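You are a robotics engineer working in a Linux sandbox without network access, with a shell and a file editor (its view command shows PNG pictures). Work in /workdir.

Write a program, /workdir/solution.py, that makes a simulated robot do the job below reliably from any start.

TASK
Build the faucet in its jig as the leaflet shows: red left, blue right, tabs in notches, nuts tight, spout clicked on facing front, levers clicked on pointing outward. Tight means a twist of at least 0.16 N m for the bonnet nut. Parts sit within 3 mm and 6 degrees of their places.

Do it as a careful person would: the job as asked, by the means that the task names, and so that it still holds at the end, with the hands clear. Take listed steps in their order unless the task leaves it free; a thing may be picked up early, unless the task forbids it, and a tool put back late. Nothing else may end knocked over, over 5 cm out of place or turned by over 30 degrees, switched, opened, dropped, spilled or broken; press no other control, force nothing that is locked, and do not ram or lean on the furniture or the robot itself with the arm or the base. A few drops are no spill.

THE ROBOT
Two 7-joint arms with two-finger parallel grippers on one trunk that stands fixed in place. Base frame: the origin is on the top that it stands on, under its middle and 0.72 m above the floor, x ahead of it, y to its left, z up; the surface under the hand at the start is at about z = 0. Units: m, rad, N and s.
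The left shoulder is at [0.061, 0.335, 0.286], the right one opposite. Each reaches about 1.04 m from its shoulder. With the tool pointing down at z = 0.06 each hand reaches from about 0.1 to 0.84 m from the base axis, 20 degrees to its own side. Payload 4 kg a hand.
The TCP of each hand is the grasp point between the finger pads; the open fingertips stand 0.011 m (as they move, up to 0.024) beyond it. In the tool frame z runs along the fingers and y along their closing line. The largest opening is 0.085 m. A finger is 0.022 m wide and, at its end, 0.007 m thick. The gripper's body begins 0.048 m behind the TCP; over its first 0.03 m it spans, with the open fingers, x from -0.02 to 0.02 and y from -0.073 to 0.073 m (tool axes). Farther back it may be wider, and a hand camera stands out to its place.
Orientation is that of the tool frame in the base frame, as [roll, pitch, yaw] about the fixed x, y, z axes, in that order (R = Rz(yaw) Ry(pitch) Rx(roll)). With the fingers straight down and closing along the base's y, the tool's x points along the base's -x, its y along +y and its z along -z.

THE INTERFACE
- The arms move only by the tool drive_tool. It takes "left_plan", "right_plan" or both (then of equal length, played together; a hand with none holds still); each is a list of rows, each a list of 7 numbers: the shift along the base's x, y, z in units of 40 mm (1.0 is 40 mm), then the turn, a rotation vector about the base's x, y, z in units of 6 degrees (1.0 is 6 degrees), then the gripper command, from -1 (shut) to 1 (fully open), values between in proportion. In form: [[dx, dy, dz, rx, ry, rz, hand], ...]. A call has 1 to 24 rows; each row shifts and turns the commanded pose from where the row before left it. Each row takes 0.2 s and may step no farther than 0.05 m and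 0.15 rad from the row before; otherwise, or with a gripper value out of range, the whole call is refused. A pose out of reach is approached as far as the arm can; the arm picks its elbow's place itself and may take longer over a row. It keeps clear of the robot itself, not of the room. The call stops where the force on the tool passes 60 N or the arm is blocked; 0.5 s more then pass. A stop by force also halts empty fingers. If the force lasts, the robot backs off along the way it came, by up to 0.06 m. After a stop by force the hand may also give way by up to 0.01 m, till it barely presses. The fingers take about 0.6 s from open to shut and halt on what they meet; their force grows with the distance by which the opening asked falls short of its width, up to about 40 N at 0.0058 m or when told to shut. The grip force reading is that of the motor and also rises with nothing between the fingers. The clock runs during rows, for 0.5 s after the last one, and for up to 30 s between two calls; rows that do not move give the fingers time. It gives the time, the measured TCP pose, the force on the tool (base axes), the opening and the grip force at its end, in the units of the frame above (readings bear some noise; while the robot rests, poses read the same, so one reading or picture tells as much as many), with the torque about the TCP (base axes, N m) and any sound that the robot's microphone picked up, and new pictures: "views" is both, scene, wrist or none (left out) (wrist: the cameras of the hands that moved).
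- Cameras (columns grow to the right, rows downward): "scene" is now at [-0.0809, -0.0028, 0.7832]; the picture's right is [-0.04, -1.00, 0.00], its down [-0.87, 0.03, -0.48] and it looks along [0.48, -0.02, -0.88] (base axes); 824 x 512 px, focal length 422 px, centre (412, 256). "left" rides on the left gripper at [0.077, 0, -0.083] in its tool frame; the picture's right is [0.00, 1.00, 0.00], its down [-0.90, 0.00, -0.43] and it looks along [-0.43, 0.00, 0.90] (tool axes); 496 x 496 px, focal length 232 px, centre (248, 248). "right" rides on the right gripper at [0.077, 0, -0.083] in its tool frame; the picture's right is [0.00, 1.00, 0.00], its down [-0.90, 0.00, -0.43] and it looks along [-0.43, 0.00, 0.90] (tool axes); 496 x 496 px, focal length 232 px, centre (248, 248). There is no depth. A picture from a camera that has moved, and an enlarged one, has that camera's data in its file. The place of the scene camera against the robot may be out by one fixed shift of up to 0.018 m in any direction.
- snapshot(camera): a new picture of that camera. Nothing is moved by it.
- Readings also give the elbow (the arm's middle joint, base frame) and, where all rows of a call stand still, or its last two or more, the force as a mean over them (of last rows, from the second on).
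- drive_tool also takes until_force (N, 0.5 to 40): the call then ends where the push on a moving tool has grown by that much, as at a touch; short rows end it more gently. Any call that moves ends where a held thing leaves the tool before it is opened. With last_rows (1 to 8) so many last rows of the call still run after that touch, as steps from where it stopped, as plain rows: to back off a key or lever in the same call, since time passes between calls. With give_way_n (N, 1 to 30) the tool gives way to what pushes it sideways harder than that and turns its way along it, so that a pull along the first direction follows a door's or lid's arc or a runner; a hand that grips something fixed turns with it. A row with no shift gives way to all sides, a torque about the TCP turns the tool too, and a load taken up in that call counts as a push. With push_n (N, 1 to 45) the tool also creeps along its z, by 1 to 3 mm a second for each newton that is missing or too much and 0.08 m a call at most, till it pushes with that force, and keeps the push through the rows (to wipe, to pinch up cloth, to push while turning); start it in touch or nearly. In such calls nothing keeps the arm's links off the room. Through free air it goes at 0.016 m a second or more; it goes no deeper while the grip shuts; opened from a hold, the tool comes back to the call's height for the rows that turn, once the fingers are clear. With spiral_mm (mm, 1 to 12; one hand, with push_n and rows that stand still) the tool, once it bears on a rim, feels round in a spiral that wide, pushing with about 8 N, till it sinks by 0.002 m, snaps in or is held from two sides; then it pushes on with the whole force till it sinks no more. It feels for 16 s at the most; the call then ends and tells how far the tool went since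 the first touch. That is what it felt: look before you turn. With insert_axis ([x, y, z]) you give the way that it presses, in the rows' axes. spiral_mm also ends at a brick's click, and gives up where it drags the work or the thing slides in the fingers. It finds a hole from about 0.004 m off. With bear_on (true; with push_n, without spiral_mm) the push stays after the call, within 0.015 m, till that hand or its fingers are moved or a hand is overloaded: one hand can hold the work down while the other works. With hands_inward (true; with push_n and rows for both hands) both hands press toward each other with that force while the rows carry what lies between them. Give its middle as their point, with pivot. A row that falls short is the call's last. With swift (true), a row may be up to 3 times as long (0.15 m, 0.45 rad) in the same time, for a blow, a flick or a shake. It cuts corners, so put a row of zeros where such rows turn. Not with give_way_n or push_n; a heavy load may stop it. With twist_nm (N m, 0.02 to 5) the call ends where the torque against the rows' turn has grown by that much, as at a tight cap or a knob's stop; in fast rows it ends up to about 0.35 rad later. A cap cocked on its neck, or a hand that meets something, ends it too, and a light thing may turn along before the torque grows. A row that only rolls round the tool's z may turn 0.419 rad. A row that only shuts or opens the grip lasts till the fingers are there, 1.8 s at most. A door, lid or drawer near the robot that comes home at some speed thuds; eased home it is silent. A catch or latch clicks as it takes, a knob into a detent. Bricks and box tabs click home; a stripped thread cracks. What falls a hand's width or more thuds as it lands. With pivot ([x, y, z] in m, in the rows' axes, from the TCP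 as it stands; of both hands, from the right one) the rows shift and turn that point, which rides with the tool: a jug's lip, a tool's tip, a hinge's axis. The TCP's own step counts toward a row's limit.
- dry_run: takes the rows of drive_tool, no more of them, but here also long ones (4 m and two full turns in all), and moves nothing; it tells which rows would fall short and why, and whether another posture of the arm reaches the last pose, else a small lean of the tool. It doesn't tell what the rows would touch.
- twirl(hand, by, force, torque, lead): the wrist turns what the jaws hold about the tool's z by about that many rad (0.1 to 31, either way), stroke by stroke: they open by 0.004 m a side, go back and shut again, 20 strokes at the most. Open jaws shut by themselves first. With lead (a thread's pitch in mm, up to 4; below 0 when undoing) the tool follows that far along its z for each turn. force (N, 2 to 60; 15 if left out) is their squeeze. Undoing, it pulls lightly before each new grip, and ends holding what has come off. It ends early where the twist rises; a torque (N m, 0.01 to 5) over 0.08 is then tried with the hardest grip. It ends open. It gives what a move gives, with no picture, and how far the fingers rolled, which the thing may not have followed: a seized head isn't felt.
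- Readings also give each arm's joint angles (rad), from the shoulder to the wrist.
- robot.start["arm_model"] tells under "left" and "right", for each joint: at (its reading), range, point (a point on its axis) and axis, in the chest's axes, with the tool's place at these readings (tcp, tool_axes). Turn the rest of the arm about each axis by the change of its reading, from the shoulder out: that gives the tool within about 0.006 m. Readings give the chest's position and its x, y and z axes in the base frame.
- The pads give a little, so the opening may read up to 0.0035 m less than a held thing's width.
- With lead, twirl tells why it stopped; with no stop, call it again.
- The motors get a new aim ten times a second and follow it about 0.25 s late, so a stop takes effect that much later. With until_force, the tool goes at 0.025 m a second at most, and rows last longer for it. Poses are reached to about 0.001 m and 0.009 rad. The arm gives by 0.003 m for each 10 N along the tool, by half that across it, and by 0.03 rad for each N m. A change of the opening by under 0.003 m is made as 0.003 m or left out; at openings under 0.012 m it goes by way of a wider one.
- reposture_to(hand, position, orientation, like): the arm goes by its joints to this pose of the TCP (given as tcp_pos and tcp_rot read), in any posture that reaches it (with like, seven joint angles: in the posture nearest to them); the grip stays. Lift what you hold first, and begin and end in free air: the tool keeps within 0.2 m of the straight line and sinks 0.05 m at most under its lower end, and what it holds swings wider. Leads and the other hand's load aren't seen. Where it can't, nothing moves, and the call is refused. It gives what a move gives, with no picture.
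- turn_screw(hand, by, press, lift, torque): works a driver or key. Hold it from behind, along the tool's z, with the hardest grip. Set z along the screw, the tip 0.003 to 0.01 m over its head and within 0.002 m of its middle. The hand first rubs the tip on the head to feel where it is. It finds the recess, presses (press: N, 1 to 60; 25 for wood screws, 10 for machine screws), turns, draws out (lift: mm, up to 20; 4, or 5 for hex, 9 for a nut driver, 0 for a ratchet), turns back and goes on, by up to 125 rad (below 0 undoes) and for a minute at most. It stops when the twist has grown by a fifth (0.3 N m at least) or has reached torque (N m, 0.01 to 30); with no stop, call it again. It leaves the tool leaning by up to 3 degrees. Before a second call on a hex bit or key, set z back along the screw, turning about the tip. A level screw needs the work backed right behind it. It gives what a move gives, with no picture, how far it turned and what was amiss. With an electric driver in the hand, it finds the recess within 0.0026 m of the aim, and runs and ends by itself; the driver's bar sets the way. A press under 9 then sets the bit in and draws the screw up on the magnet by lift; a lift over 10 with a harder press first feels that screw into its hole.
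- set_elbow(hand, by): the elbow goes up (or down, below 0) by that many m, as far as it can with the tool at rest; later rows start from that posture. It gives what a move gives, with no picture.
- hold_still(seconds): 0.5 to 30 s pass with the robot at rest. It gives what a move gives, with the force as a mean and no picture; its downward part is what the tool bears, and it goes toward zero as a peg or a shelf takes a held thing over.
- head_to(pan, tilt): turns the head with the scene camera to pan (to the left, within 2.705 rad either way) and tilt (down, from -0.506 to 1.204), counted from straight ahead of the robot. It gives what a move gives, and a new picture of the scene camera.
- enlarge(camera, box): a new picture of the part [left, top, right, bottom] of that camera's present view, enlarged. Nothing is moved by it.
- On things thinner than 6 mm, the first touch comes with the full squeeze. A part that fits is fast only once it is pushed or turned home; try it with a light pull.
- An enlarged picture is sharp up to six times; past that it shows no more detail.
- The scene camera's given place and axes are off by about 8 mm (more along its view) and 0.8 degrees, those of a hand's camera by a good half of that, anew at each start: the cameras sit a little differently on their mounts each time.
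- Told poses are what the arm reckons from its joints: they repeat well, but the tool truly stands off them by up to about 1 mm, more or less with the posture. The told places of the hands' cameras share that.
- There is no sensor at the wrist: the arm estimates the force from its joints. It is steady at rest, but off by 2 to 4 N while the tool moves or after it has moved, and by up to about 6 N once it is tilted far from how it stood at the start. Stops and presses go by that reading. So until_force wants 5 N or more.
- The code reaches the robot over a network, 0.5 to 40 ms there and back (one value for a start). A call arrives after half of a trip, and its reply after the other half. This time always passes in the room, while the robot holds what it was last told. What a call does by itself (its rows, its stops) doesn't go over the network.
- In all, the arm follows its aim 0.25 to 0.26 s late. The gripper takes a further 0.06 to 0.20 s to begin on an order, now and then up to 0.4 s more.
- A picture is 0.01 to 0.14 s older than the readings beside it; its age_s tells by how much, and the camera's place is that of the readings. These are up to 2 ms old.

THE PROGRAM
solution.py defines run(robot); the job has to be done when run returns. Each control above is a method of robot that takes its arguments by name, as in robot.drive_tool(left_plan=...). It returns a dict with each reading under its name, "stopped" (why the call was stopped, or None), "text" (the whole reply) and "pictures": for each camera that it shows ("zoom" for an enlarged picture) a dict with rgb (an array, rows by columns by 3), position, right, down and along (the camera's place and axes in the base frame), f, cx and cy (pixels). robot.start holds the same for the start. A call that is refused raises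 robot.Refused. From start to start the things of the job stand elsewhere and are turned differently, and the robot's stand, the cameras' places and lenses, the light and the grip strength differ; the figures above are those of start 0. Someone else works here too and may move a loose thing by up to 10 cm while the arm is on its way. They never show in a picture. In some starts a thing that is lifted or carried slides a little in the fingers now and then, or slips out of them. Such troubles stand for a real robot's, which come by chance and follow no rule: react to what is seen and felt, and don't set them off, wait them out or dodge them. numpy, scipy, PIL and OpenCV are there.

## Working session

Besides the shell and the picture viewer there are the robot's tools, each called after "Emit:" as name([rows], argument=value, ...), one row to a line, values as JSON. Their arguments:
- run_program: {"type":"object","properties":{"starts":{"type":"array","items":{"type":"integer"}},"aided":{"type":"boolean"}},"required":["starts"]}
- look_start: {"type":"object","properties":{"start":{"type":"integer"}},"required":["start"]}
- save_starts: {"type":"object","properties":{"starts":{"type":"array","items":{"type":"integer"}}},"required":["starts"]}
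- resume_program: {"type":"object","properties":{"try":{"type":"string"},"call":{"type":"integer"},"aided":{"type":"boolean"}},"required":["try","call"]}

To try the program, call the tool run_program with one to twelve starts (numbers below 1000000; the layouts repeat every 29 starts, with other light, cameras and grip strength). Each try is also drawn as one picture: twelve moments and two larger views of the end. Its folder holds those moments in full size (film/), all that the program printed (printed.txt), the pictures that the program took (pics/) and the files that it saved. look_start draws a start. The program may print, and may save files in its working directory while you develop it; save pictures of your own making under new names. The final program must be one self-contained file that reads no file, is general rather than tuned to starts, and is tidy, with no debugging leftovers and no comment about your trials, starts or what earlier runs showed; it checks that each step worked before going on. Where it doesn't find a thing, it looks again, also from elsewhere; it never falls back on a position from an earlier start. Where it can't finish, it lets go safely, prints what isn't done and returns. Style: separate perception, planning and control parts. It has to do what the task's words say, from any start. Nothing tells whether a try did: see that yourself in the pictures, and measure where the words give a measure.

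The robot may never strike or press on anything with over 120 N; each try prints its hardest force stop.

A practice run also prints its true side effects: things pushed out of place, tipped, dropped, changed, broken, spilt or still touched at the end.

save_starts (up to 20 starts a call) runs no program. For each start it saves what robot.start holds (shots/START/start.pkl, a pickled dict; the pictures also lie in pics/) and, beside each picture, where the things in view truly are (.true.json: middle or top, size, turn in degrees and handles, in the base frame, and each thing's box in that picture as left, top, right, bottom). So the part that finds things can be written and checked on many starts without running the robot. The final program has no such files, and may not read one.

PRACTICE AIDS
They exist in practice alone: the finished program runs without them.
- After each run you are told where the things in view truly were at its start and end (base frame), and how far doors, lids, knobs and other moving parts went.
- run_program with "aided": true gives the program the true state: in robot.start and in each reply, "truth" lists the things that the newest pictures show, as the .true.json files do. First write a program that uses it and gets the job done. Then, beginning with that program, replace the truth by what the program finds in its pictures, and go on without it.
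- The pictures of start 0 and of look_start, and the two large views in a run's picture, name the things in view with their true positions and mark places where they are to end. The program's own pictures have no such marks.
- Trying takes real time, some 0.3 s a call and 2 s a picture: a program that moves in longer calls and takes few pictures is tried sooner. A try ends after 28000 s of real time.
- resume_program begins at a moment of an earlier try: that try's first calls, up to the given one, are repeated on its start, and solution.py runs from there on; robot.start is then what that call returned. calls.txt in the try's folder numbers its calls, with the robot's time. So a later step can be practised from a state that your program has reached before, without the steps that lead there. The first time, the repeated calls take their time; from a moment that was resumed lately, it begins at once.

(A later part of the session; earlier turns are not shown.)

```bash
cd /workdir && wc -l src/*.py && cat src/a_geometry.py src/b_shapes.py
```

```text
   301 src/a_geometry.py
   267 src/b_shapes.py
   519 src/c_perception.py
   485 src/d_planning.py
   596 src/e_control.py
  2168 total
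"""Assemble a two-handle faucet in its jig.

Lengths are in mm, angles in degrees, poses are 4 x 4 matrices in the base frame.
The parts of this file: geometry, the kit's shapes, perception, planning, control.
"""
import functools
import heapq
import itertools
from dataclasses import dataclass

import cv2
import numpy as np
from scipy.spatial.transform import Rotation

cv2.setNumThreads(1)

# ======================================================================================
# Geometry
# ======================================================================================

UP = np.array([0.0, 0.0, 1.0])


def shift(x=0.0, y=0.0, z=0.0):
    pose = np.eye(4)
    pose[:3, 3] = x, y, z
    return pose


def turn(x=0.0, y=0.0, z=0.0):
    """The pose that only rotates, by this rotation vector."""
    pose = np.eye(4)
    pose[:3, :3] = cv2.Rodrigues(np.radians([x, y, z], dtype=float))[0]
    return pose


def inverse(pose):
    return cv2.invert(pose)[1]


def apply(pose, points):
    return np.asarray(points) @ pose[:3, :3].T + pose[:3, 3]


def placed(pose, position):
    """The same attitude at another position."""
    pose = pose.copy()
    pose[:3, 3] = position
    return pose


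def rotation_vector(pose):
    return Rotation.from_matrix(pose[:3, :3]).as_rotvec(degrees=True)


def unit(vectors):
    return vectors / np.maximum(np.linalg.norm(vectors, axis=-1, keepdims=True), 1e-9)


def dot(a, b):
    return np.einsum('...i,...i->...', a, b)


def angle_between(a, b):
    return np.degrees(np.arccos(np.clip(dot(unit(a), unit(b)), -1, 1)))


def heading(vector):
    return np.degrees(np.arctan2(vector[..., 1], vector[..., 0]))


def wrap(angle, period=360.0):
    return (angle + period / 2) % period - period / 2


def ramp(value, zero, one):
    return np.clip((value - zero) / (one - zero), 0, 1)


# Materials, as the cameras tell them apart.
PLAIN, RED, BLUE, BRASS, WHITE, DARK, STEEL, MAT, WOOD = range(9)


class Solid:
    """A profile swept round the z axis: round or with flat sides, and stretched along x.

    The profile lists (radius, z) counterclockwise. A third entry changes the material from
    that corner on. With `half`, only the side y > 0 is there.
    """

    def __init__(self, profile, material=PLAIN, sides=0, stretch=0.0, half=False, step=1.5):
        self.sides, self.stretch, self.half = sides, stretch, half
        corners, materials = [], []
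        for corner in profile:
            material = corner[2] if len(corner) > 2 else material
            corners.append(corner[:2])
            materials.append(material)
        self.corners = np.array(corners, float)
        self._tabulate_distance()
        self._mesh(materials, step)

    def _tabulate_distance(self):
        low, high = self.corners.min(0), self.corners.max(0)
        self.cell = max(0.2, (high - low).max() / 300)
        self.origin = np.array([-2.0, low[1] - 6])
        width, height = ((high + 6 - self.origin) / self.cell).astype(int)
        outline = self.corners - [5, 0] * (self.corners[:, :1] == 0)
        inside = np.zeros((height, width), np.uint8)
        cv2.fillPoly(inside, [np.round((outline - self.origin) / self.cell * 16).astype(np.int32)],
                     1, shift=4)
        depth, gap = (cv2.distanceTransform(m, cv2.DIST_L2, 5) for m in (inside, 1 - inside))
        self.table = (gap - np.maximum(depth - 1, 0)) * self.cell

    def _ring(self, step):
        """Vertices round the axis, as core + radius * mitre."""
        radius = self.corners[:, 0].max()
        count = self.sides or 4 * max(5, round(np.pi * radius / step / 2))
        angles = (np.arange(count + 1) + 0.5) * 2 * np.pi / count
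        if self.half:
            angles = np.linspace(0, np.pi, count // 2 + 1)
        mitre = np.c_[np.cos(angles), np.sin(angles)] / (np.cos(np.pi / count) if self.sides else 1)
        core = np.sign(mitre) * [self.stretch, 0]
        lengths = np.linalg.norm(np.diff(core + radius * mitre, axis=0), axis=1)
        return subdivide(np.c_[core, mitre], np.round(lengths / step))[0]

    def _mesh(self, materials, step):
        corners = self.corners if self.corners[0, 0] == 0 else np.r_[self.corners, self.corners[:1]]
        lengths = np.linalg.norm(np.diff(corners, axis=0), axis=1)
        stations, segment = subdivide(corners, np.round(lengths / step))
        ring = self._ring(step)
        grid = np.zeros((len(stations), len(ring), 3))
        grid[..., :2] = ring[:, :2] + np.maximum(stations[:, 0, None, None], 0.01) * ring[:, 2:]
        grid[..., 2] = stations[:, 1, None]
        self.grid = grid
        self.centres = (grid[1:, 1:] + grid[1:, :-1] + grid[:-1, 1:] + grid[:-1, :-1]) / 4
        self.areas = np.cross(grid[1:, 1:] - grid[:-1, :-1], grid[1:, :-1] - grid[:-1, 1:]) / 2
        self.materials = np.repeat(np.array(materials)[segment, None], len(ring) - 1, axis=1)

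    def edges(self):
        """Mesh edges: middle, vector, and the normal and material of the face on each side."""
        faces = np.dstack([unit(self.areas), self.materials])
        first = int(self.corners[0, 0] == 0)
        groups = [(self.grid[:-1, :-1], self.grid[:-1, 1:], np.roll(faces, 1, 0), np.s_[first:]),
                  (self.grid[:-1, :-1], self.grid[1:, :-1], np.roll(faces, 1, 1), np.s_[:, int(self.half):])]
        rows = np.concatenate([np.dstack([(a + b) / 2, b - a, faces, other])[keep].reshape(-1, 14)
                               for a, b, other, keep in groups])
        return rows[np.abs(rows[:, 6:10] - rows[:, 10:14]).max(1) > 1e-3]

    def distance(self, points):
        """Signed distance of points from the surface."""
        x, y = np.abs(points[:, 0]) - self.stretch, np.abs(points[:, 1])
        if self.sides == 4:
            radius = np.maximum(x, y)
        elif self.sides == 6:
            radius = np.maximum(x, 0.5 * x + 0.866 * y)
        else:
            radius = np.hypot(np.maximum(x, 0), y)
        u, v = (radius - self.origin[0]) / self.cell, (points[:, 2] - self.origin[1]) / self.cell
        height, width = self.table.shape
        uc, vc = np.minimum(u, width - 1), np.clip(v, 0, height - 1)
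        distance = self.table[(vc + 0.5).astype(int), (uc + 0.5).astype(int)]
        distance = distance + np.hypot(u - uc, v - vc) * self.cell
        return np.maximum(distance, -points[:, 1]) if self.half else distance


def subdivide(rows, pieces):
    """Split each step between rows into so many pieces; also tell each piece's step."""
    pieces = np.maximum(pieces, 1).astype(int)
    step = np.repeat(np.arange(len(pieces)), pieces)
    share = np.concatenate([np.arange(n) / n for n in pieces])[:, None]
    return np.r_[rows[step] * (1 - share) + rows[step + 1] * share, rows[-1:]], step


def lathe(profile, material=PLAIN, at=np.eye(4), **options):
    return Solid(profile, material, **options), at


def post(radius, low, high, material=PLAIN, at=np.eye(4), **options):
    return lathe([(0, low), (radius, low), (radius, high), (0, high)], material, at, **options)


def box(x, y, z, material=PLAIN, at=np.eye(4), **options):
    """A box between the given pairs of bounds."""
    half_x, half_y = (x[1] - x[0]) / 2, (y[1] - y[0]) / 2
    frame = at @ shift(np.mean(x), np.mean(y)) @ turn(z=90 * (half_y > half_x))
    return post(min(half_x, half_y), *z, material, frame, sides=4, stretch=abs(half_x - half_y), **options)


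class Shape:
    """Solids joined into one rigid thing."""

    def __init__(self, *pieces):
        self.pieces = pieces
        self.inverses = [inverse(frame) for _, frame in pieces]
        self.clouds = [apply(frame, solid.grid.reshape(-1, 3)) for solid, frame in pieces]
        self.bounds = np.array([[cloud.min(0), cloud.max(0)] for cloud in self.clouds])
        self.low, self.high = self.bounds[:, 0].min(0), self.bounds[:, 1].max(0)
        self.middle = (self.low + self.high) / 2
        self.radius = max(np.linalg.norm(cloud - self.middle, axis=1).max() for cloud in self.clouds)

    def distance(self, points, limit=15.0):
        """Signed distance of points from the surface, up to a limit."""
        result = np.full(len(points), limit)
        x, y, z = np.ascontiguousarray(points.T)
        for (solid, _), back, (low, high) in zip(self.pieces, self.inverses, self.bounds):
            low, high = low - limit, high + limit
            near = np.flatnonzero((x > low[0]) & (x < high[0]) & (y > low[1]) & (y < high[1])
                                  & (z > low[2]) & (z < high[2]))
            if len(near):
                result[near] = np.minimum(result[near], solid.distance(apply(back, points[near])))
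        return result

    def hides(self, points, eye):
        """Which points have some of this shape between them and the eye."""
        rays = unit(eye - points)
        along = dot(self.middle - points, rays)
        half = np.sqrt(np.maximum(self.radius ** 2 - dot(self.middle - points, self.middle - points)
                                  + along ** 2, 0))
        start = np.maximum(along - half, 0) + 0.8
        end = np.minimum(along + half, np.linalg.norm(eye - points, axis=1) - 30)
        hidden = np.zeros(len(points), bool)
        todo = np.flatnonzero(start < end)
        if len(todo):
            count = int(min((end - start)[todo].max() / 2, 40)) + 2
            reach = start[todo, None] + (end - start)[todo, None] * np.linspace(0, 1, count) ** 1.3
            samples = points[todo, None] + reach[..., None] * rays[todo, None]
            hidden[todo] = self.distance(samples.reshape(-1, 3), 0.0).reshape(-1, count).min(1) < -0.3
        return hidden

    def _exposed(self, rows_of, vectors):
        """Rows of all solids (a point, then vectors), less those inside another solid."""
        kept = []
        for index, (solid, frame) in enumerate(self.pieces):
            rows = rows_of(solid)
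            rows[:, :3] = apply(frame, rows[:, :3])
            for k in vectors:
                rows[:, k:k + 3] = rows[:, k:k + 3] @ frame[:3, :3].T
            for other, back in enumerate(self.inverses):
                if other != index:
                    depth = self.pieces[other][0].distance(apply(back, rows[:, :3]))
                    rows = rows[depth > (0.01 if other > index else -0.1)]
            kept.append(rows)
        return np.concatenate(kept)

    def edges(self):
        return self._exposed(Solid.edges, (3, 6, 10))

    def creases(self):
        edges = self.edges
        return (dot(edges[:, 6:9], edges[:, 10:13]) < 0.8) | (edges[:, 9] != edges[:, 13])

    def faces(self):
        """Mesh faces: middle, area vector and material."""
        return self._exposed(lambda s: np.dstack([s.centres, s.areas, s.materials]).reshape(-1, 7), (3,))

    def points(self):
        """Points spread over the surface, some 3 mm apart at least."""
        cloud = np.concatenate(self.clouds)
        return cloud[np.unique(np.round(cloud / 3), axis=0, return_index=True)[1]]


@dataclass(eq=False)
class Thing:
    shape: Shape
    pose: np.ndarray

    @property
    def middle(self):
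        return apply(self.pose, self.shape.middle)

    @property
    def points(self):
        return apply(self.pose, self.shape.points)

    def distance(self, points, limit=15.0):
        return self.shape.distance(apply(inverse(self.pose), points), limit)

    def hides(self, points, eye):
        back = inverse(self.pose)
        return self.shape.hides(apply(back, points), apply(back, eye))


def joined(*things):
    """Things as one rigid thing, in the frame of the first."""
    pose = things[0].pose
    return Thing(Shape(*[(solid, inverse(pose) @ thing.pose @ frame)
                         for thing in things for solid, frame in thing.shape.pieces]), pose)


def lean(pose):
    """How far a frame's z axis is from straight up."""
    return angle_between(pose[:3, 2], UP)


def levelled(pose):
    """The pose turned about its origin till its z axis is straight up."""
    return placed(turn(*unit(np.cross(pose[:3, 2], UP)) * lean(pose)) @ pose, pose[:3, 3])


# ======================================================================================
# The kit and the robot's hand. A part's frame has z up its axis and its origin at its foot.
# ======================================================================================

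MAT_TOP = 12.0
BOARD_HALF = np.array([320.0, 135.0])
JIG = shift(0, -70)                      # the body's frame in the board's; the front is toward -y
HOLDERS = dict(rod=[shift(-220, 45, MAT_TOP)], spout=[shift(-40, 50, MAT_TOP)],
               ring=[shift(-210, y, 20) for y in (-90, -25)],
               lever=[shift(x, -85, MAT_TOP) @ turn(z=90) for x in (225, 285)])
SEAT_X, GUIDE_Y, DECK_TOP = 51.0, 23.0, 64.0
LEVER_ARM = shift(0, 0, 15) @ turn(y=86.5)


def cartridge_shape(colour):
    """The tabs point along x."""
    return Shape(
        lathe([(0, 0), (7.4, 0), (9, 1.6), (9, 13.3, DARK), (9, 14.4, colour), (9, 26.1), (4.35, 26.1, BRASS),
               (4.35, 58), (3.4, 60), (0, 60)], colour, step=1.0),
        box((-11.8, 11.8), (-1.8, 1.8), (21.1, 26.09), colour, step=0.7))


def ring_shape():
    return Shape(lathe([(5.2, 0), (11.65, 0), (11.65, 3.9), (5.2, 3.9)], WHITE, step=1.0))


def nut_shape():
    """Two of the flats face along x."""
    return Shape(lathe([(0, 13), (11, 13), (11, 0), (14.3, 0), (15.5, 1.2), (15.5, 15), (14.2, 16), (0, 16)],
                       BRASS, sides=6),
                 post(5.55, 14, 16.05, DARK, step=1.0))


def bell_shape():
    return Shape(lathe([(0, 40), (18, 36), (21.5, 0), (23.6, 0), (23.6, 3.3), (21.8, 6.3), (21.1, 29), (19.5, 36.7),
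                        (15, 43), (10.7, 46), (6.2, 46, DARK), (0, 46)], STEEL))


def collar_shape():
    return Shape(lathe([(0, 0), (9.1, 0, STEEL), (17.1, 0), (17, 9), (14.3, 13.8), (13.5, 22), (9.1, 22, PLAIN),
                        (9.1, 0.3, DARK), (0, 0.3)], DARK, step=1.2))


def rod_shape():
    return Shape(lathe([(0, 0), (2.2, 0), (2.2, 58.2), (6.8, 63), (6.8, 74), (4.5, 78), (0, 78)], STEEL, step=1.2))


def spout_shape():
    """The arch leads toward x."""
    bend, rise, tube = 45, 82, 10.4
    circle = [(bend + tube * np.cos(a), tube * np.sin(a)) for a in np.arange(28) * np.pi / 14]
    riser = [(tube, rise + 1), (0, rise + 1)]
    return Shape(
        lathe(circle, STEEL, shift(bend, 0, rise) @ turn(x=90), half=True, step=3),
        lathe([(0, 20), (8.6, 20), (8.6, 0), (12, 0), (12, 22), (tube, 23), *riser], STEEL, step=2),
        lathe([(0, 60), (11.7, 60), (11.7, 73), (tube, 74), *riser], STEEL, shift(2 * bend), step=2))


def lever_shape(colour):
    """The arm points along x."""
    return Shape(
        lathe([(0, 12), (4.5, 12), (4.5, 0), (9.8, 0), (11.2, 1.5), (11.2, 20), (9.5, 22.2),
               (7.65, 22.3, colour), (7.6, 22.7), (0, 22.7)], STEEL, step=1.2),
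        lathe([(0, 8), (3.5, 8), (3.5, 12), (5.7, 56.5), (4, 59.2), (0, 59.2)], STEEL, LEVER_ARM, step=1.2))


def body_shape():
    """Its frame lies on the table under the spigot."""
    seat = [(9.9, 63), (12.4, 63), (12.4, 90), (9.9, 90)]
    return Shape(
        lathe([(0, 53), (28, 53), (28, 61), (27, 63.2), (25, DECK_TOP), (0, DECK_TOP)], STEEL,
              stretch=SEAT_X, step=2.5),
        lathe(seat, BRASS, shift(-SEAT_X)), lathe(seat, BRASS, shift(SEAT_X)),
        lathe([(4.7, 63), (8.4, 63), (8.4, 102), (7, 104), (4.7, 104)], BRASS, step=1.2),
        lathe([(2.6, 63), (5, 63), (5, 88), (3.7, 88, DARK), (2.6, 85)], STEEL, shift(0, GUIDE_Y), step=1.2))


def board_shape():
    """Its frame lies on the table under its middle."""
    half = BOARD_HALF[1]
    return Shape(lathe([(0, 0), (half, 0), (half, MAT_TOP), (half - 8, MAT_TOP, MAT), (0, MAT_TOP)], WOOD,
                       sides=4, stretch=BOARD_HALF[0] - half, step=6))


def fixtures_shape():
    """The jig, holders and rests on the board."""
    pieces = [box((-91, 91), (-35, 35), (11, 52), WOOD, JIG, step=4),
              lathe([(3, -1), (8, -1), (8, 22), (3, 22)], WOOD, HOLDERS['rod'][0], step=2),
              post(11.5, -1, 59.5, WOOD, HOLDERS['spout'][0] @ shift(90), step=2)]
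    for at in HOLDERS['ring']:
        pieces += [lathe([(0, -9), (7.5, -9), (7.5, 0), (4, 0), (4, 6.5), (0, 6.5)], WOOD, at),
                   lathe([(9.7, -9), (13.5, -9), (13.5, 1), (9.7, 1)], WOOD, at @ shift(60), step=2)]
    for at in HOLDERS['lever']:
        pieces += [post(3.7, -1, 10, WOOD, at), box((46, 58), (-8, 8), (-1, 12), WOOD, at, step=2)]
    return Shape(*pieces)


def leaflet_shape():
    """The room behind the board in which the leaflet leans."""
    return Shape(box((-340, 340), (0, 40), (-10, 340), at=shift(0, 146) @ turn(x=-35.7), step=40))


def trunk_shape():
    """Drawn tight, since the robot keeps clear of itself on its own."""
    return Shape(post(46, 0, 55, step=10), box((-50, 98), (-22, 22), (74, 113), step=15),
                 box((-120, 42), (-20.5, 20.5), (50, 800), step=40),
                 *[post(50, 0, 330, at=shift(60, y), step=30) for y in (-330, 330)])


def fingertip(opening):
    """How far the fingertips stand beyond the TCP."""
    return 24 - 57 * (1 - np.sqrt(1 - (opening / 114 - 0.103) ** 2))


def link(start, end, half_width):
    """A bar of the gripper between two points (y, z) of the tool frame."""
    y, z = np.subtract(end, start)
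    frame = shift(0, *start) @ turn(x=np.degrees(np.arctan2(-y, z)))
    return box((-half_width, half_width), (-6, 6), (-3, np.hypot(y, z) + 3), at=frame, step=6)


@functools.cache
def palm_pieces():
    return (box((-20, 20), (-25, 25), (-100, -48), step=7), box((-20, 20), (-72, 72), (-92, -68), step=9),
            post(38, -140, -98, step=12), post(48, -370, -140, step=20),
            box((-52, -30), (-15, 15), (-120, -83), step=8), box((65, 99), (-15, 15), (-115, -83), step=8),
            box((35, 80), (-50, 50), (-175, -133), step=12))


@functools.cache
def gripper_shape(opening):
    """The hand with its camera and wrist, in the tool frame."""
    y, tip = opening / 2, fingertip(opening)
    finger = [box((-11, 11), (y, y + 7), (tip - 37.5, tip), step=3),
              box((-8, 8), (y + 7, y + 14), (tip - 40, tip - 6.5), step=4),
              link((y + 10, tip - 42), (y + 27, tip - 46), 15),
              link((y + 27, tip - 46), (64, -76), 15),
              link((y + 8, tip - 45), (13, -80), 20)]
    return Shape(*finger, *[(solid, turn(z=180) @ frame) for solid, frame in finger], *palm_pieces())


def around(count, span=360):
    return np.arange(count) * span / count


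def attitudes(*families):
    """Rotations from (tilt, headings of the tilt, spins about the part's own axis)."""
    return [turn(z=lean) @ turn(y=tilt) @ turn(z=spin)
            for tilt, leans, spins in families for lean in leans for spin in spins]


@dataclass
class Waist:
    """A length of an axis of a part by which the fingers can take it."""
    low: float
    high: float
    width: float
    tip: float                   # where on the axis the fingertips should end
    spins: dict = None           # the turns of the hand about the axis that suit, with their costs; else any
    crosswise: np.ndarray = None  # its frame, where that is not the part's own


@dataclass(eq=False)
class Kind:
    """What is known of a kind of part before it is seen."""
    name: str
    shape: Shape
    colour: int                  # the material that gives it away
    waists: list                 # it is mounted by the first
    rests: list                  # the attitudes that it commonly rests in
    tumbles: list                # further attitudes that it may have after a fall
    pitch: float = 20            # how far the hand may lean from its axis in mounting it
    steadiness: float = 24       # how far askew it may be let go and still settle upright; 0: it can't stand

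    @property
    def holders(self):
        return HOLDERS.get(self.name.split()[-1], [])


def make_kinds():
    upright, inverted = (0, [0], [0]), (180, [0], [0])
    flats = Waist(1, 15, 31, 4, dict.fromkeys(around(6) + 30, 0))
    corners = Waist(1, 15, 35.2, 4, dict.fromkeys(around(6), 3))
    riser = Waist(40, 82, 20.8, 68, {0: 0, 180: 1.5, **{sign * spin: 3 for sign in (1, -1) for spin in range(60, 121, 15)}})
    hub = Waist(2, 20, 22.6, 5, {180: 0, 0: 1, 160: 1.5, -160: 1.5, 20: 2, -20: 2})
    arm = [Waist(low, low + 22, width, low, crosswise=LEVER_ARM) for low, width in ((14, 9.4), (26, 10.6), (37, 11.4))]
    kinds = [
        Kind('ring', ring_shape(), WHITE, [Waist(0, 4, 23.2, -2.5)],
             attitudes(upright), attitudes((25, around(8), [0]), (50, around(12), [0])), pitch=10),
        Kind('nut', nut_shape(), BRASS, [flats, corners],
             attitudes((0, [0], around(5, 60))),
             attitudes((22, around(8), around(3, 60)), (90, around(18), [0]), (180, [0], around(5, 60))),
             pitch=0),
        Kind('bell', bell_shape(), STEEL, [Waist(7, 29, 44.2, 13)],
             attitudes(upright, (12, around(6), [0]), (22, around(12), [0])),
             attitudes((40, around(12), [0]), (94, around(24), [0]), inverted)),
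        Kind('collar', collar_shape(), STEEL, [Waist(0, 9, 34, 2.5)],
             attitudes(upright, (17, around(6), [0]), (32, around(12), [0])),
             attitudes((90, around(24), [0]), (105, around(24), [0]), inverted)),
        Kind('rod', rod_shape(), STEEL, [Waist(63, 74, 13.6, 60)],
             attitudes(upright), attitudes((86, around(48), [0])), pitch=60, steadiness=0),
        Kind('spout', spout_shape(), STEEL, [riser],
             attitudes((0, [0], around(48))), attitudes((90, around(48), [90, -90])), pitch=60, steadiness=0)]
    for name, colour in (('red', RED), ('blue', BLUE)):
        kinds += [
            Kind(name + ' cartridge', cartridge_shape(colour), colour, [Waist(28, 58, 8.8, 28.5)],
                 attitudes((0, [0], around(12, 180)), (90, around(30), [55, 90, 125])),
                 attitudes((15, around(8), around(4, 180)), (75, around(24), [90]), (105, around(24), [90])),
                 pitch=10, steadiness=4),
            Kind(name + ' lever', lever_shape(colour), colour, [hub, *arm],
                 attitudes(*[(tilt, around(36), [0]) for tilt in (0, 15, 28)]),
                 attitudes((90, around(36), [85, -85]), (180, around(36), [0])))]
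    return {kind.name: kind for kind in kinds}


class Part(Thing):
    def __init__(self, kind, pose):
        super().__init__(kind.shape, pose)
        self.kind = kind
        self.fast = False            # it has clicked on, or has been screwed tight
        self.staged = False          # it has been put down for a better grip


class World:
    """Where the things stand, as last seen."""

    def __init__(self):
        self.board, self.fixtures, self.leaflet, self.body, self.trunk = (
            Thing(shape(), np.eye(4))
            for shape in (board_shape, fixtures_shape, leaflet_shape, body_shape, trunk_shape))
        self.loose, self.mounted = [], []
        self.phantoms = []           # parts that seemed to show from afar, but not from close by
        self.put_board(np.eye(4))

    def put_board(self, pose, with_body=True):
        self.board.pose = self.fixtures.pose = self.leaflet.pose = pose
        if with_body:
            self.body.pose = pose @ JIG

    def put_body(self, pose):
        change = pose @ inverse(self.body.pose)
        for thing in [self.body, *self.mounted]:
            thing.pose = change @ thing.pose

    def things(self, but=None):
        """All that stands on the table or the board."""
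        things = [self.fixtures, self.body, self.leaflet, self.trunk, *self.mounted, *self.loose]
        return [thing for thing in things if thing is not but]

    def is_on_post(self, pose):
        """Whether a part in this pose would be on a seat, the spigot or the rod's guide."""
        foot = apply(inverse(self.body.pose), pose[:3, 3])
        posts = np.array([(-SEAT_X, 0), (SEAT_X, 0), (0, 0), (0, GUIDE_Y)])
        return lean(pose) < 15 and foot[2] > DECK_TOP - 5 and np.linalg.norm(posts - foot[:2], axis=1).min() < 6

    def floor(self, points):
        """The height of the table or the board under these points."""
        local = apply(inverse(self.board.pose), points)
        return MAT_TOP * (np.abs(local[..., :2]) < BOARD_HALF + 1).all(-1)

    def resting(self, shape, attitude, place):
        """The pose of a shape in that attitude with its middle over a place, and standing on the floor."""
        pose = placed(attitude, np.r_[place[:2], 0] - attitude[:3, :3] @ shape.middle)
        points = apply(pose, shape.points)
        return shift(z=np.max(self.floor(points) - points[:, 2])) @ pose
```

```bash
cd /workdir && cat src/d_planning.py
```

```text
# ======================================================================================
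# Planning: the leaflet's steps, grasps, viewpoints and routes.
# ======================================================================================

DOWN = np.diag([-1.0, 1.0, -1.0, 1.0])      # the tool with its fingers straight down
BACK_OFF = 45.0                             # the hand comes in from this far along its own axis


@dataclass(eq=False)
class Place:
    """Where a part belongs on the body. Heights count from where it is home."""
    name: str
    kind: Kind
    home: np.ndarray       # its pose in the body's frame
    entry: float           # above this height it is free of what it goes on
    engaged: float         # below this height it has found its way
    period: float = 0      # it may be turned by multiples of this; at will, if 0
    finish: str = ''       # 'press' home, press till it goes 'click', or 'screw' tight
    push: float = 0        # the force with which the fingers that hold it may push it on, N

    def poses(self, world):
        spins = around(round(360 / self.period)) if self.period else around(24)
        return [world.body.pose @ self.home @ turn(z=spin) for spin in spins]

    def error(self, world, pose):
        """How far a pose is off: sideways, in height, leaning, and turned."""
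        local = inverse(world.body.pose @ self.home) @ pose
        centre = apply(local, self.kind.shape.middle * UP) - self.kind.shape.middle * UP
        turned = wrap(heading(levelled(local)[:3, 0]), self.period) if self.period else 0.0
        return np.hypot(*centre[:2]), centre[2], lean(local), turned

    def nearest(self, world, pose):
        """The home pose that is least turned from a pose."""
        home = world.body.pose @ self.home
        spin = heading(levelled(inverse(home) @ pose)[:3, 0])
        return home @ turn(z=spin - self.error(world, pose)[3])

    def holds(self, world, pose):
        sideways, height, leaning, _ = self.error(world, pose)
        return sideways < 6 and -4 < height < self.engaged + 1.5 and leaning < 12

    def is_met(self, world, pose):
        sideways, height, leaning, turned = self.error(world, pose)
        highest = 1.5 if self.finish == 'press' else 2.4
        return sideways < 3 and -3.5 < height < highest and leaning < 6 and abs(turned) < 5


def leaflet_places(kinds):
    """The places in the order of the leaflet's steps."""
    def one(name, kind, home, **details):
        return [Place(name, kinds[kind], home, **details)]

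    def pair(kind, height, spins=(0, 0), **details):
        return [Place(f'{side} {kind.split()[-1]}', kinds[kind.format(colour)],
                      shift(x, 0, height) @ turn(z=spin), **details)
                for side, colour, x, spin in zip(('left', 'right'), ('red', 'blue'), (-SEAT_X, SEAT_X), spins)]
    return (pair('{} cartridge', DECK_TOP, (90, 90), entry=26, engaged=21, period=180, finish='press', push=50)
            + pair('ring', 90, entry=34, engaged=8)
            + pair('nut', 81, entry=43, engaged=8.5, finish='screw')
            + one('collar', 'collar', shift(0, 0, DECK_TOP), entry=40, engaged=5)
            + pair('bell', DECK_TOP, entry=60, engaged=4)
            + one('lift rod', 'rod', shift(0, GUIDE_Y, DECK_TOP), entry=24, engaged=6)
            + one('spout', 'spout', shift(0, 0, 86) @ turn(z=-90), entry=18, engaged=7, period=360,
                  finish='click', push=50)
            + pair('{} lever', 112.5, (180, 0), entry=12, engaged=5, period=360, finish='click'))


def to_state(pose, near):
    """A tool pose as position, swing of its axis from straight down, and twist near a value."""
    swing = unit(np.cross(-UP, pose[:3, 2])) * angle_between(pose[:3, 2], -UP)
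    twist = heading((turn(*-swing) @ pose @ DOWN)[:3, 0])
    return np.r_[pose[:3, 3], swing[:2], near + wrap(twist - near)]


def to_pose(state):
    return shift(*state[:3]) @ turn(*state[3:5]) @ turn(z=state[5]) @ DOWN


class Reach:
    """Which tool poses an arm takes with ease."""
    NEAREST = 248          # the least span from shoulder to wrist
    MOST_ROLL = 173

    def __init__(self, start, hand):
        model = start['arm_model'][hand]
        joints = np.array(model['point']) * 1000
        self.side = 1 if hand == 'left' else -1
        self.shoulder = joints[1] @ start['chest axes'] + np.array(start['chest position']) * 1000
        self.upper, self.lower = np.linalg.norm(joints[[3, 5]] - joints[[1, 3]], axis=1)
        self.wrist = np.linalg.norm(np.array(model['tcp']) * 1000 - joints[5])

    def arm_line(self, pose):
        return pose[:3, 3] - self.wrist * pose[:3, 2] - self.shoulder

    def state(self, pose, last_joint=0.0):
        """The state of a pose, on the branch of twist that goes with that angle of the last joint."""
        return to_state(pose, heading(self.arm_line(pose)) + self.side * (180 - last_joint))

    def roll(self, state):
        """About how far the last joint is from its middle."""
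        return state[5] - heading(self.arm_line(to_pose(state))) - self.side * 180

    def strain(self, pose):
        """A cost that grows toward the arm's limits; infinite beyond them."""
        line = self.arm_line(pose)
        span = np.linalg.norm(line)
        slack = self.upper + self.lower - 6 - span
        if slack < 0 or span < self.NEAREST or pose[2, 2] > -0.4:
            return np.inf
        along = (span ** 2 + self.upper ** 2 - self.lower ** 2) / (2 * span)
        elbow = along * line / span + np.sqrt(self.upper ** 2 - along ** 2) * unit(UP - line * line[2] / span ** 2)
        bend = angle_between(line - elbow, pose[:3, 2])
        roll = abs(self.roll(self.state(pose)))
        if bend > 114 or roll > self.MOST_ROLL:
            return np.inf
        return (2 * ramp(slack, 30, 0) + 2 * ramp(bend, 100, 114) + 2 * ramp(roll, 125, 160)
                + 4 * ramp(roll, 155, self.MOST_ROLL) + roll / 400)


@functools.cache
def hand_points(opening):
    """Points on the hand, and the extra room that each wants: none at the fingertips."""
    points = gripper_shape(opening).points
    return points, 6 * ramp(-points[:, 2], 10, 130)


class Obstacles:
    """What the hand and its load must miss, with a box round each solid for a quick first test."""
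    AMPLE = 8.0            # more room than this is not measured

    def __init__(self, world, things):
        self.world, self.solids, clouds = world, [], []
        for thing in things:
            back = inverse(thing.pose)
            self.solids += [(solid, inward @ back) for (solid, _), inward in zip(thing.shape.pieces, thing.shape.inverses)]
            clouds += [apply(thing.pose, cloud) for cloud in thing.shape.clouds]
        self.low = np.array([cloud.min(0) for cloud in clouds]) - 1.5 * self.AMPLE
        self.high = np.array([cloud.max(0) for cloud in clouds]) + 1.5 * self.AMPLE

    def room(self, points, margins=None):
        """The points' least distance from the things, and from the floor."""
        order = np.argsort(points[:, 2])
        points, margins = points[order], np.zeros(len(points)) if margins is None else margins[order]
        counts = np.searchsorted(points[:, 2], self.high[:, 2])
        low, high = np.minimum.accumulate(points)[counts - 1], np.maximum.accumulate(points)[counts - 1]
        gap = self.AMPLE
        for index in np.flatnonzero((counts > 0) & (low < self.high).all(1) & (high > self.low).all(1)):
            (solid, back), count = self.solids[index], counts[index]
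            gap = min(gap, np.min(solid.distance(apply(back, points[:count])) - margins[:count]))
        count = np.searchsorted(points[:, 2], points[0, 2] + MAT_TOP + self.AMPLE)
        return gap, np.min(points[:count, 2] - self.world.floor(points[:count]) - margins[:count])

    def hand_room(self, tool, opening):
        points, margins = hand_points(round(opening))
        return self.room(apply(tool, points), margins)


@dataclass(eq=False)
class Grasp:
    shape: Shape
    pose: np.ndarray       # of the tool, in the part's frame
    width: float
    cost: float

    def openings(self):
        """The openings with which the fingers get round the part, widest first, and the room that they leave it."""
        def room(opening, back):
            return self.shape.distance(apply(self.pose @ shift(z=-back), hand_points(round(opening))[0]), 8.0).min()
        if room(self.width + 2, 0) < -1.5:
            return []
        found = [(opening, room(opening, 8)) for opening in np.clip(self.width + np.array([14, 9, 6]), 14, 85)]
        return [(opening, gap) for opening, gap in found if gap > 0.5]


def access(obstacles, reach, tool, grasp):
    """The cost of the hand's coming to, gripping and leaving a part, and the opening for it."""
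    strain = reach.strain(tool) + reach.strain(tool @ shift(z=-BACK_OFF)) / 2
    if strain == np.inf or not grasp.openings:
        return np.inf, None
    shut, floor = obstacles.hand_room(tool, grasp.width)
    if shut < 0.8 or floor < 0.2:
        return np.inf, None
    shut = min(shut, obstacles.hand_room(shift(z=25) @ tool, grasp.width)[0])
    best, chosen = 0.8, None
    for opening, own in grasp.openings:
        gap = min(shut, own + 1.5)
        for back in (0, 20, BACK_OFF):
            gap = min(gap, obstacles.hand_room(tool @ shift(z=-back), opening)[0]) if gap > best else gap
        if gap > best:
            best, chosen = gap, opening
    if chosen is None:
        return np.inf, None
    tilt = angle_between(tool[:3, 2], -UP)
    return strain + tilt / 40 + 0.35 * max(5 - best, 0) ** 2 + 1.5 * max(2 - floor, 0), chosen


def waist_grasps(part, waist, pitches):
    """The grasps across a waist, with the hand at these angles to its axis."""
    frame, square, extra = (np.eye(4), 0, 0) if waist.crosswise is None else (waist.crosswise, 90, 2 + waist.low / 14)
    level = heading((part.pose @ frame)[2, :3]) if lean(part.pose @ frame) > 8 else 0.0
    spins = waist.spins or {level + spin: 0 for spin in around(24)}
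    anchor = min(waist.tip + 10, (max(waist.tip, waist.low) + waist.high) / 2)
    axis = apply(frame, np.outer(np.linspace(waist.low, waist.high, 30), UP))
    wanted = min(waist.high - max(waist.tip, waist.low), 16)
    for pitch, spin in itertools.product({sign * pitch for pitch in pitches for sign in (1, -1)} - {-180}, spins):
        pose = frame @ shift(z=anchor) @ turn(z=spin) @ turn(y=pitch) @ DOWN
        on_pad = apply(inverse(pose), axis)
        for less in (0, 1.3, 3, 5.5, 8, 10.5) if (part.pose @ pose)[2, 2] < -0.4 else ():
            depth = anchor - waist.tip - less
            covered = np.mean((np.abs(on_pad[:, 0]) < 10.5) & (on_pad[:, 2] < depth - 0.3)) * (waist.high - waist.low)
            if covered > 0.45 * wanted:
                cost = extra + spins[spin] + abs(abs(pitch) - square) / 25 + 4 * max(1 - covered / wanted, 0)
                yield Grasp(part.shape, pose @ shift(z=depth - fingertip(waist.width)), waist.width, cost + 0.12 * less)


def end_grasps(part):
    """The grasps by the two ends of a part that lies."""
    length, level = part.shape.high[2], heading(part.pose[2, :3])
    for sign, roll, depth in itertools.product((1, -1), range(-30, 31, 10), (6, 3.5)):
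        pose = shift(z=length / 2) @ turn(z=level + roll) @ turn(y=90) @ turn(z=90 * sign) @ DOWN
        yield Grasp(part.shape, pose @ shift(z=depth - fingertip(length)), length, 6 + abs(roll) / 20 - depth / 3)


def grasps(part, pitch_limit=None):
    """All the ways to take a part; with a limit, only those that suit for mounting it."""
    kind, pitches = part.kind, (0, 10, 20, 30, 40, 50, 60, 75, 90, 105, 120, 135, 150, 180)
    if pitch_limit is not None:
        return list(waist_grasps(part, kind.waists[0], [pitch for pitch in pitches if pitch <= pitch_limit]))
    found = [grasp for waist in kind.waists for grasp in waist_grasps(part, waist, pitches)]
    return found + list(end_grasps(part) if 70 < lean(part.pose) < 110 and part.shape.high[2] < 80 else ())


@dataclass
class Transfer:
    grasp: Grasp
    opening: float         # of the fingers on the way in
    goal: np.ndarray       # where the part goes
    release: float         # the opening with which it is let go
    cost: float


def plan_transfer(world, reach, part, options, goals_for, allowed=lambda transfer: True):
    """A cheap way to take a part with one of the grasps and to put it at one of that grasp's goals.

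    goals_for(grasp) lists them as (cost, pose). The search is best first, with a guess for the
    costs that have not been worked out yet.
    """
    obstacles, guess, known = Obstacles(world, world.things(but=part)), 0.7, {}

    def access_at(pose, grasp):
        tool = pose @ grasp.pose
        key = (*np.round(tool[:3], 2).flat, grasp.width, len(grasp.openings))
        if key not in known:
            known[key] = access(obstacles, reach, tool, grasp)
        return known[key]

    def stages(grasp):
        """Give ever better estimates of a grasp's cost, and then its transfer."""
        yield grasp.cost + reach.strain(part.pose @ grasp.pose) + 2 * guess, None
        taking, opening = access_at(part.pose, grasp)
        taking += grasp.cost
        yield taking + guess, None
        best = Transfer(grasp, opening, None, 0, np.inf)
        goals = [(cost + reach.strain(goal @ grasp.pose), cost, goal) for cost, goal in goals_for(grasp)]
        for least, cost, goal in sorted(goals, key=lambda item: item[0]):
            if taking + least + guess >= best.cost:
                break
            yield taking + least + guess, None
            leaving, release = access_at(shift(z=2 - min(part.kind.waists[0].tip, 0)) @ goal, grasp)
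            if taking + cost + leaving < best.cost:
                best = Transfer(grasp, opening, goal, release, taking + cost + leaving)
        yield best.cost, best

    queue = sorted((grasp.cost + 2 * guess, index, stages(grasp), None) for index, grasp in enumerate(options))
    refusals = 0
    while queue and queue[0][0] < np.inf and refusals < 20:
        _, index, estimates, transfer = heapq.heappop(queue)
        if transfer is None:
            cost, transfer = next(estimates)
            heapq.heappush(queue, (cost, index, estimates, transfer))
        elif allowed(transfer):
            return transfer
        else:
            refusals += 1
    return None


def free_spots(world, reach, part, count=3):
    """Places on the mat or the table near it with most room round them."""
    spots = apply(world.board.pose, [(x, y, 0) for x in range(-240, 241, 30) for y in (-215, -60, -20, 20, 60)])
    others = [thing.points for thing in world.things(but=part) if thing is not world.leaflet]
    others = np.concatenate(others)[:, :2]
    costs = [-min(np.linalg.norm(others - spot[:2], axis=1).min(), 90)
             + abs(np.linalg.norm(spot[:2] - reach.shoulder[:2]) - 430) / 6 for spot in spots]
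    chosen = []
    for spot in spots[np.argsort(costs)]:
        if len(chosen) < count and all(np.linalg.norm(spot - other) > 80 for other in chosen):
            chosen.append(spot)
    return chosen


def letting_go(world, grasp, attitude, leeway, spots):
    """Goals from which a held part settles in an attitude, at spots given as (cost, place, spin).

    To spare the hand a steep tilt, the part may be askew by the leeway and a little off the floor.
    """
    axis = (attitude @ grasp.pose)[:3, 2]
    askew = np.clip(angle_between(axis, -UP) - 48, 0, leeway)
    pose = placed(turn(*unit(np.cross(axis, -UP)) * askew) @ attitude, 0)
    pose[:3, 3] = -apply(pose, grasp.shape.middle) * [1, 1, 0] - apply(pose, grasp.shape.points)[:, 2].min() * UP
    hand = apply(pose @ grasp.pose, hand_points(round(grasp.width + 6))[0])
    drop = np.clip(-hand[:, 2].min(), 0, leeway / 4)
    return [(cost + askew / 8 + drop / 2, shift(*place[:2], world.floor(place) + drop) @ turn(z=spin) @ pose)
            for cost, place, spin in spots]


def plan_mounting(world, reach, part, place, allowed=lambda transfer: True):
    goals = [(0, pose) for pose in place.poses(world)]
    return plan_transfer(world, reach, part, grasps(part, part.kind.pitch), lambda grasp: goals, allowed)


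def plan_standing(world, reach, part, allowed=lambda transfer: True):
    """Stand a part upright in a free spot."""
    spots = [(rank, place, spin) for rank, place in enumerate(free_spots(world, reach, part)) for spin in around(12)]
    options = [grasp for grasp in grasps(part) if angle_between(grasp.pose[:3, 2], -UP) < 62 + part.kind.steadiness]
    return plan_transfer(world, reach, part, options,
                         lambda grasp: letting_go(world, grasp, np.eye(4), part.kind.steadiness, spots), allowed)


def plan_laying(world, reach, part, then, allowed=lambda transfer: True):
    """Lay a part down in a free spot, so that then() has a plan for it from there."""
    if 70 < lean(part.pose) < 110:
        lying = [placed(part.pose, 0)]
    else:
        lying = [pose for pose in part.kind.tumbles if 80 < lean(pose) < 100]
        lying = list({round(heading(pose[2, :3])): pose for pose in lying}.values())
    first, places, spots = part.pose, free_spots(world, reach, part, 2), [[] for _ in lying]
    for attitude, ranked in zip(lying, spots):
        for (rank, place), spin in itertools.product(enumerate(places), around(8)):
            part.pose = world.resting(part.shape, turn(z=spin) @ attitude, place)
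            onward = then()
            ranked += [(rank + onward.cost, place, spin)] if onward else []
    part.pose = first
    return plan_transfer(world, reach, part, grasps(part), lambda grasp: [
        goal for attitude, ranked in zip(lying, spots) for goal in letting_go(world, grasp, attitude, 30, ranked)],
        allowed)


def plan_step(world, reach, part, place, allowed=lambda transfer: True):
    """The next move toward a part's place, and whether that move mounts it."""
    can_stand = part.kind.steadiness > 0
    direct = plan_mounting(world, reach, part, place, allowed)
    if direct and (direct.cost < 9 or not can_stand or part.staged):
        return direct, True
    standing = plan_standing(world, reach, part, allowed) if can_stand else None
    if direct and (not standing or direct.cost < standing.cost + 3):
        return direct, True
    if standing and (standing.cost < 16 or part.staged):
        return standing, False
    then = (functools.partial(plan_standing, world, reach, part) if can_stand
            else functools.partial(plan_mounting, world, reach, part, place))
    laying = plan_laying(world, reach, part, then, allowed)
    return (laying if laying and (not standing or laying.cost < standing.cost + 8) else standing), False


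def plan_touch(world, reach, part):
    """A pose in which the shut fingers bear on the top of a part's axis."""
    on_axis = part.shape.points[np.hypot(*part.shape.points[:, :2].T) < 3]
    top = apply(part.pose, on_axis[:, 2].max() * UP)
    tools = [to_pose([*top + fingertip(0) * UP, 0, 0, twist]) for twist in around(24)]
    obstacles = Obstacles(world, world.things(but=part))
    costs = [reach.strain(tool) - obstacles.hand_room(shift(z=-4) @ tool, 0)[0] for tool in tools]
    return tools[int(np.argmin(costs))]


def plan_sweep(world, reach, now, round_):
    """Tool poses, aims and radii for pictures of the board and the table round it; each round stands elsewhere."""
    board, stops = world.board.pose, []
    forward, sideways, radius = ((0, 0, 225), (-110, 25, 260), (60, -25, 260))[round_ % 3]
    for x, aim in ((-230, -255), (-140, -195), (-45, -70), (45, 70), (140, 195), (230, 255)):
        tool = board @ shift(x + sideways, forward - 55, 310) @ turn(z=90) @ DOWN
        while reach.strain(tool) > 4 and tool[2, 3] > 150:
            tool[:3, 3] += 8 * unit(np.r_[reach.shoulder[0] + 300, reach.shoulder[1] / 2, 100] - tool[:3, 3])
        stops.append((tool, apply(board, [aim, forward - 75, 0]), radius))
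    return sorted(stops, key=lambda stop: stop[1][0], reverse=bool(now[0, 3] > board[0, 3]))


def plan_views(world, reach, mount, thing, now, radius):
    """Tool poses from which the hand's camera sees a thing from different sides."""
    target, others = thing.middle, world.things(but=thing)
    obstacles = Obstacles(world, [*others, thing])
    facing = apply(thing.pose, thing.shape.points[::max(len(thing.shape.points) // 40, 1)])
    height = max(facing[:, 2].max() + 75, 185)
    tools = np.array([placed(turn(z=twist) @ DOWN, [*target[:2], height] + move)
                      for twist in around(12) for move in grid(240, 48, (0, 60, 120))])
    cameras = tools @ mount
    rays = target - cameras[:, :3, 3]
    local = np.einsum('nij,ni->nj', cameras[:, :3, :3], rays)
    usable = (np.abs(local[:, :2]) + 0.8 * radius < 1.05 * local[:, 2:]).all(1)
    tools, cameras, rays = tools[usable], cameras[usable], rays[usable]
    fixed = np.linalg.norm(rays, axis=1) / 120 + np.abs(angle_between(rays, -UP) - 20) / 15
    chosen, taken = [], []
    for _ in range(2):
        costs = fixed + np.linalg.norm(tools[:, :3, 3] - now[:3, 3], axis=1) / 400 + angle_between(tools[:, :3, 0], now[:3, 0]) / 120
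        for ray in taken:
            costs = costs + 6 * ramp(angle_between(rays, ray), 36, 8)
        best = np.inf, None
        for index in np.argsort(costs):
            if costs[index] > best[0] - 0.3:
                break
            cost = costs[index] + reach.strain(tools[index])
            if (cost < best[0] and min(obstacles.hand_room(tools[index], 85)) >= Obstacles.AMPLE
                    and not is_dead_end(world, reach, tools[index])):
                hidden = np.any([other.hides(facing, cameras[index, :3, 3])
                                 for other in [*others, Thing(gripper_shape(85), tools[index])]], axis=0)
                best = min(best, (cost + 6 * hidden.mean(), index))
        if best[1] is not None:
            now = tools[best[1]]
            chosen.append(now)
            taken.append(rays[best[1]])
    return chosen


def is_dead_end(world, reach, tool):
    """Whether the trunk bars the open hand's way from a pose to the room over the faucet."""
    over = reach.state(world.body.pose @ shift(z=250) @ turn(z=90) @ DOWN)
    return tool[0, 3] < 150 and plan_route(world, reach, reach.state(tool), over, 85) is None


def between(first, second, step, angle):
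    """States evenly spaced from one to the other, the first left out."""
    count = max(np.linalg.norm(second[:3] - first[:3]) / step, np.linalg.norm(second[3:] - first[3:]) / angle, 1)
    return np.linspace(first, second, int(np.ceil(count)) + 1)[1:]


def plan_route(world, reach, start, goal, opening, part=None, in_hand=None):
    """Corners of a free way from one state to another: up, across and down."""
    obstacles = Obstacles(world, world.things(but=part))

    def clearance(state):
        tool = to_pose(state)
        load = obstacles.room(apply(tool @ in_hand, part.shape.points)) if part else ()
        return min(*obstacles.hand_room(tool, opening), *load)

    def raised(state, height):
        state = np.r_[state[:2], max(state[2], height), state[3:]]
        while np.linalg.norm(reach.arm_line(to_pose(state))) > reach.upper + reach.lower - 4:
            state[:2] -= 4 * unit(reach.arm_line(to_pose(state))[:2])
        return state

    def is_free(corners, wanted):
        for first, second in itertools.pairwise(corners):
            for state in between(first, second, 12, 7):
                least = min(wanted, *(gap - 1 + np.linalg.norm((state - end) * [1, 1, 0.1, 1, 1, 1]) / 12
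                                      for gap, end in ends))
                if (clearance(state) < least or abs(reach.roll(state)) > most_roll
                        or np.linalg.norm(reach.arm_line(to_pose(state))) < reach.NEAREST - 3):
                    return False
        return True

    def way_out(end, height):
        """Corners from an end to the open room before the shoulder, past the trunk if need be."""
        corners = [raised(end, height)]
        for x, y in [(50, 85), (170, 85)] * int(end[0] < 100) + [(350, 150)]:
            if x > end[0] or x == 350:
                corners.append(np.r_[x, reach.side * y, height, corners[-1][3:]])
                roll = reach.roll(corners[-1])
                corners[-1][5] += np.clip(roll, -150, 150) - roll
        return corners

    ends = [(clearance(state), state) for state in (start, goal)]
    most_roll = max(reach.MOST_ROLL, *(abs(reach.roll(state)) + 1 for state in (start, goal)))
    if np.linalg.norm(goal - start) < 25 and is_free([start, goal], 4):
        return [goal]
    for wanted, lift in itertools.product((7.5, 3), range(0, 240, 30)):
        height = max(start[2], goal[2], 130) + lift
        out, back = way_out(start, height), way_out(goal, height)[::-1]
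        for via in ([out[0], back[-1]], out + back):
            corners = [start, *via, goal]
            if is_free(corners, wanted):
                return [second for first, second in itertools.pairwise(corners) if np.linalg.norm(second - first) > 0.5]
    return None
```

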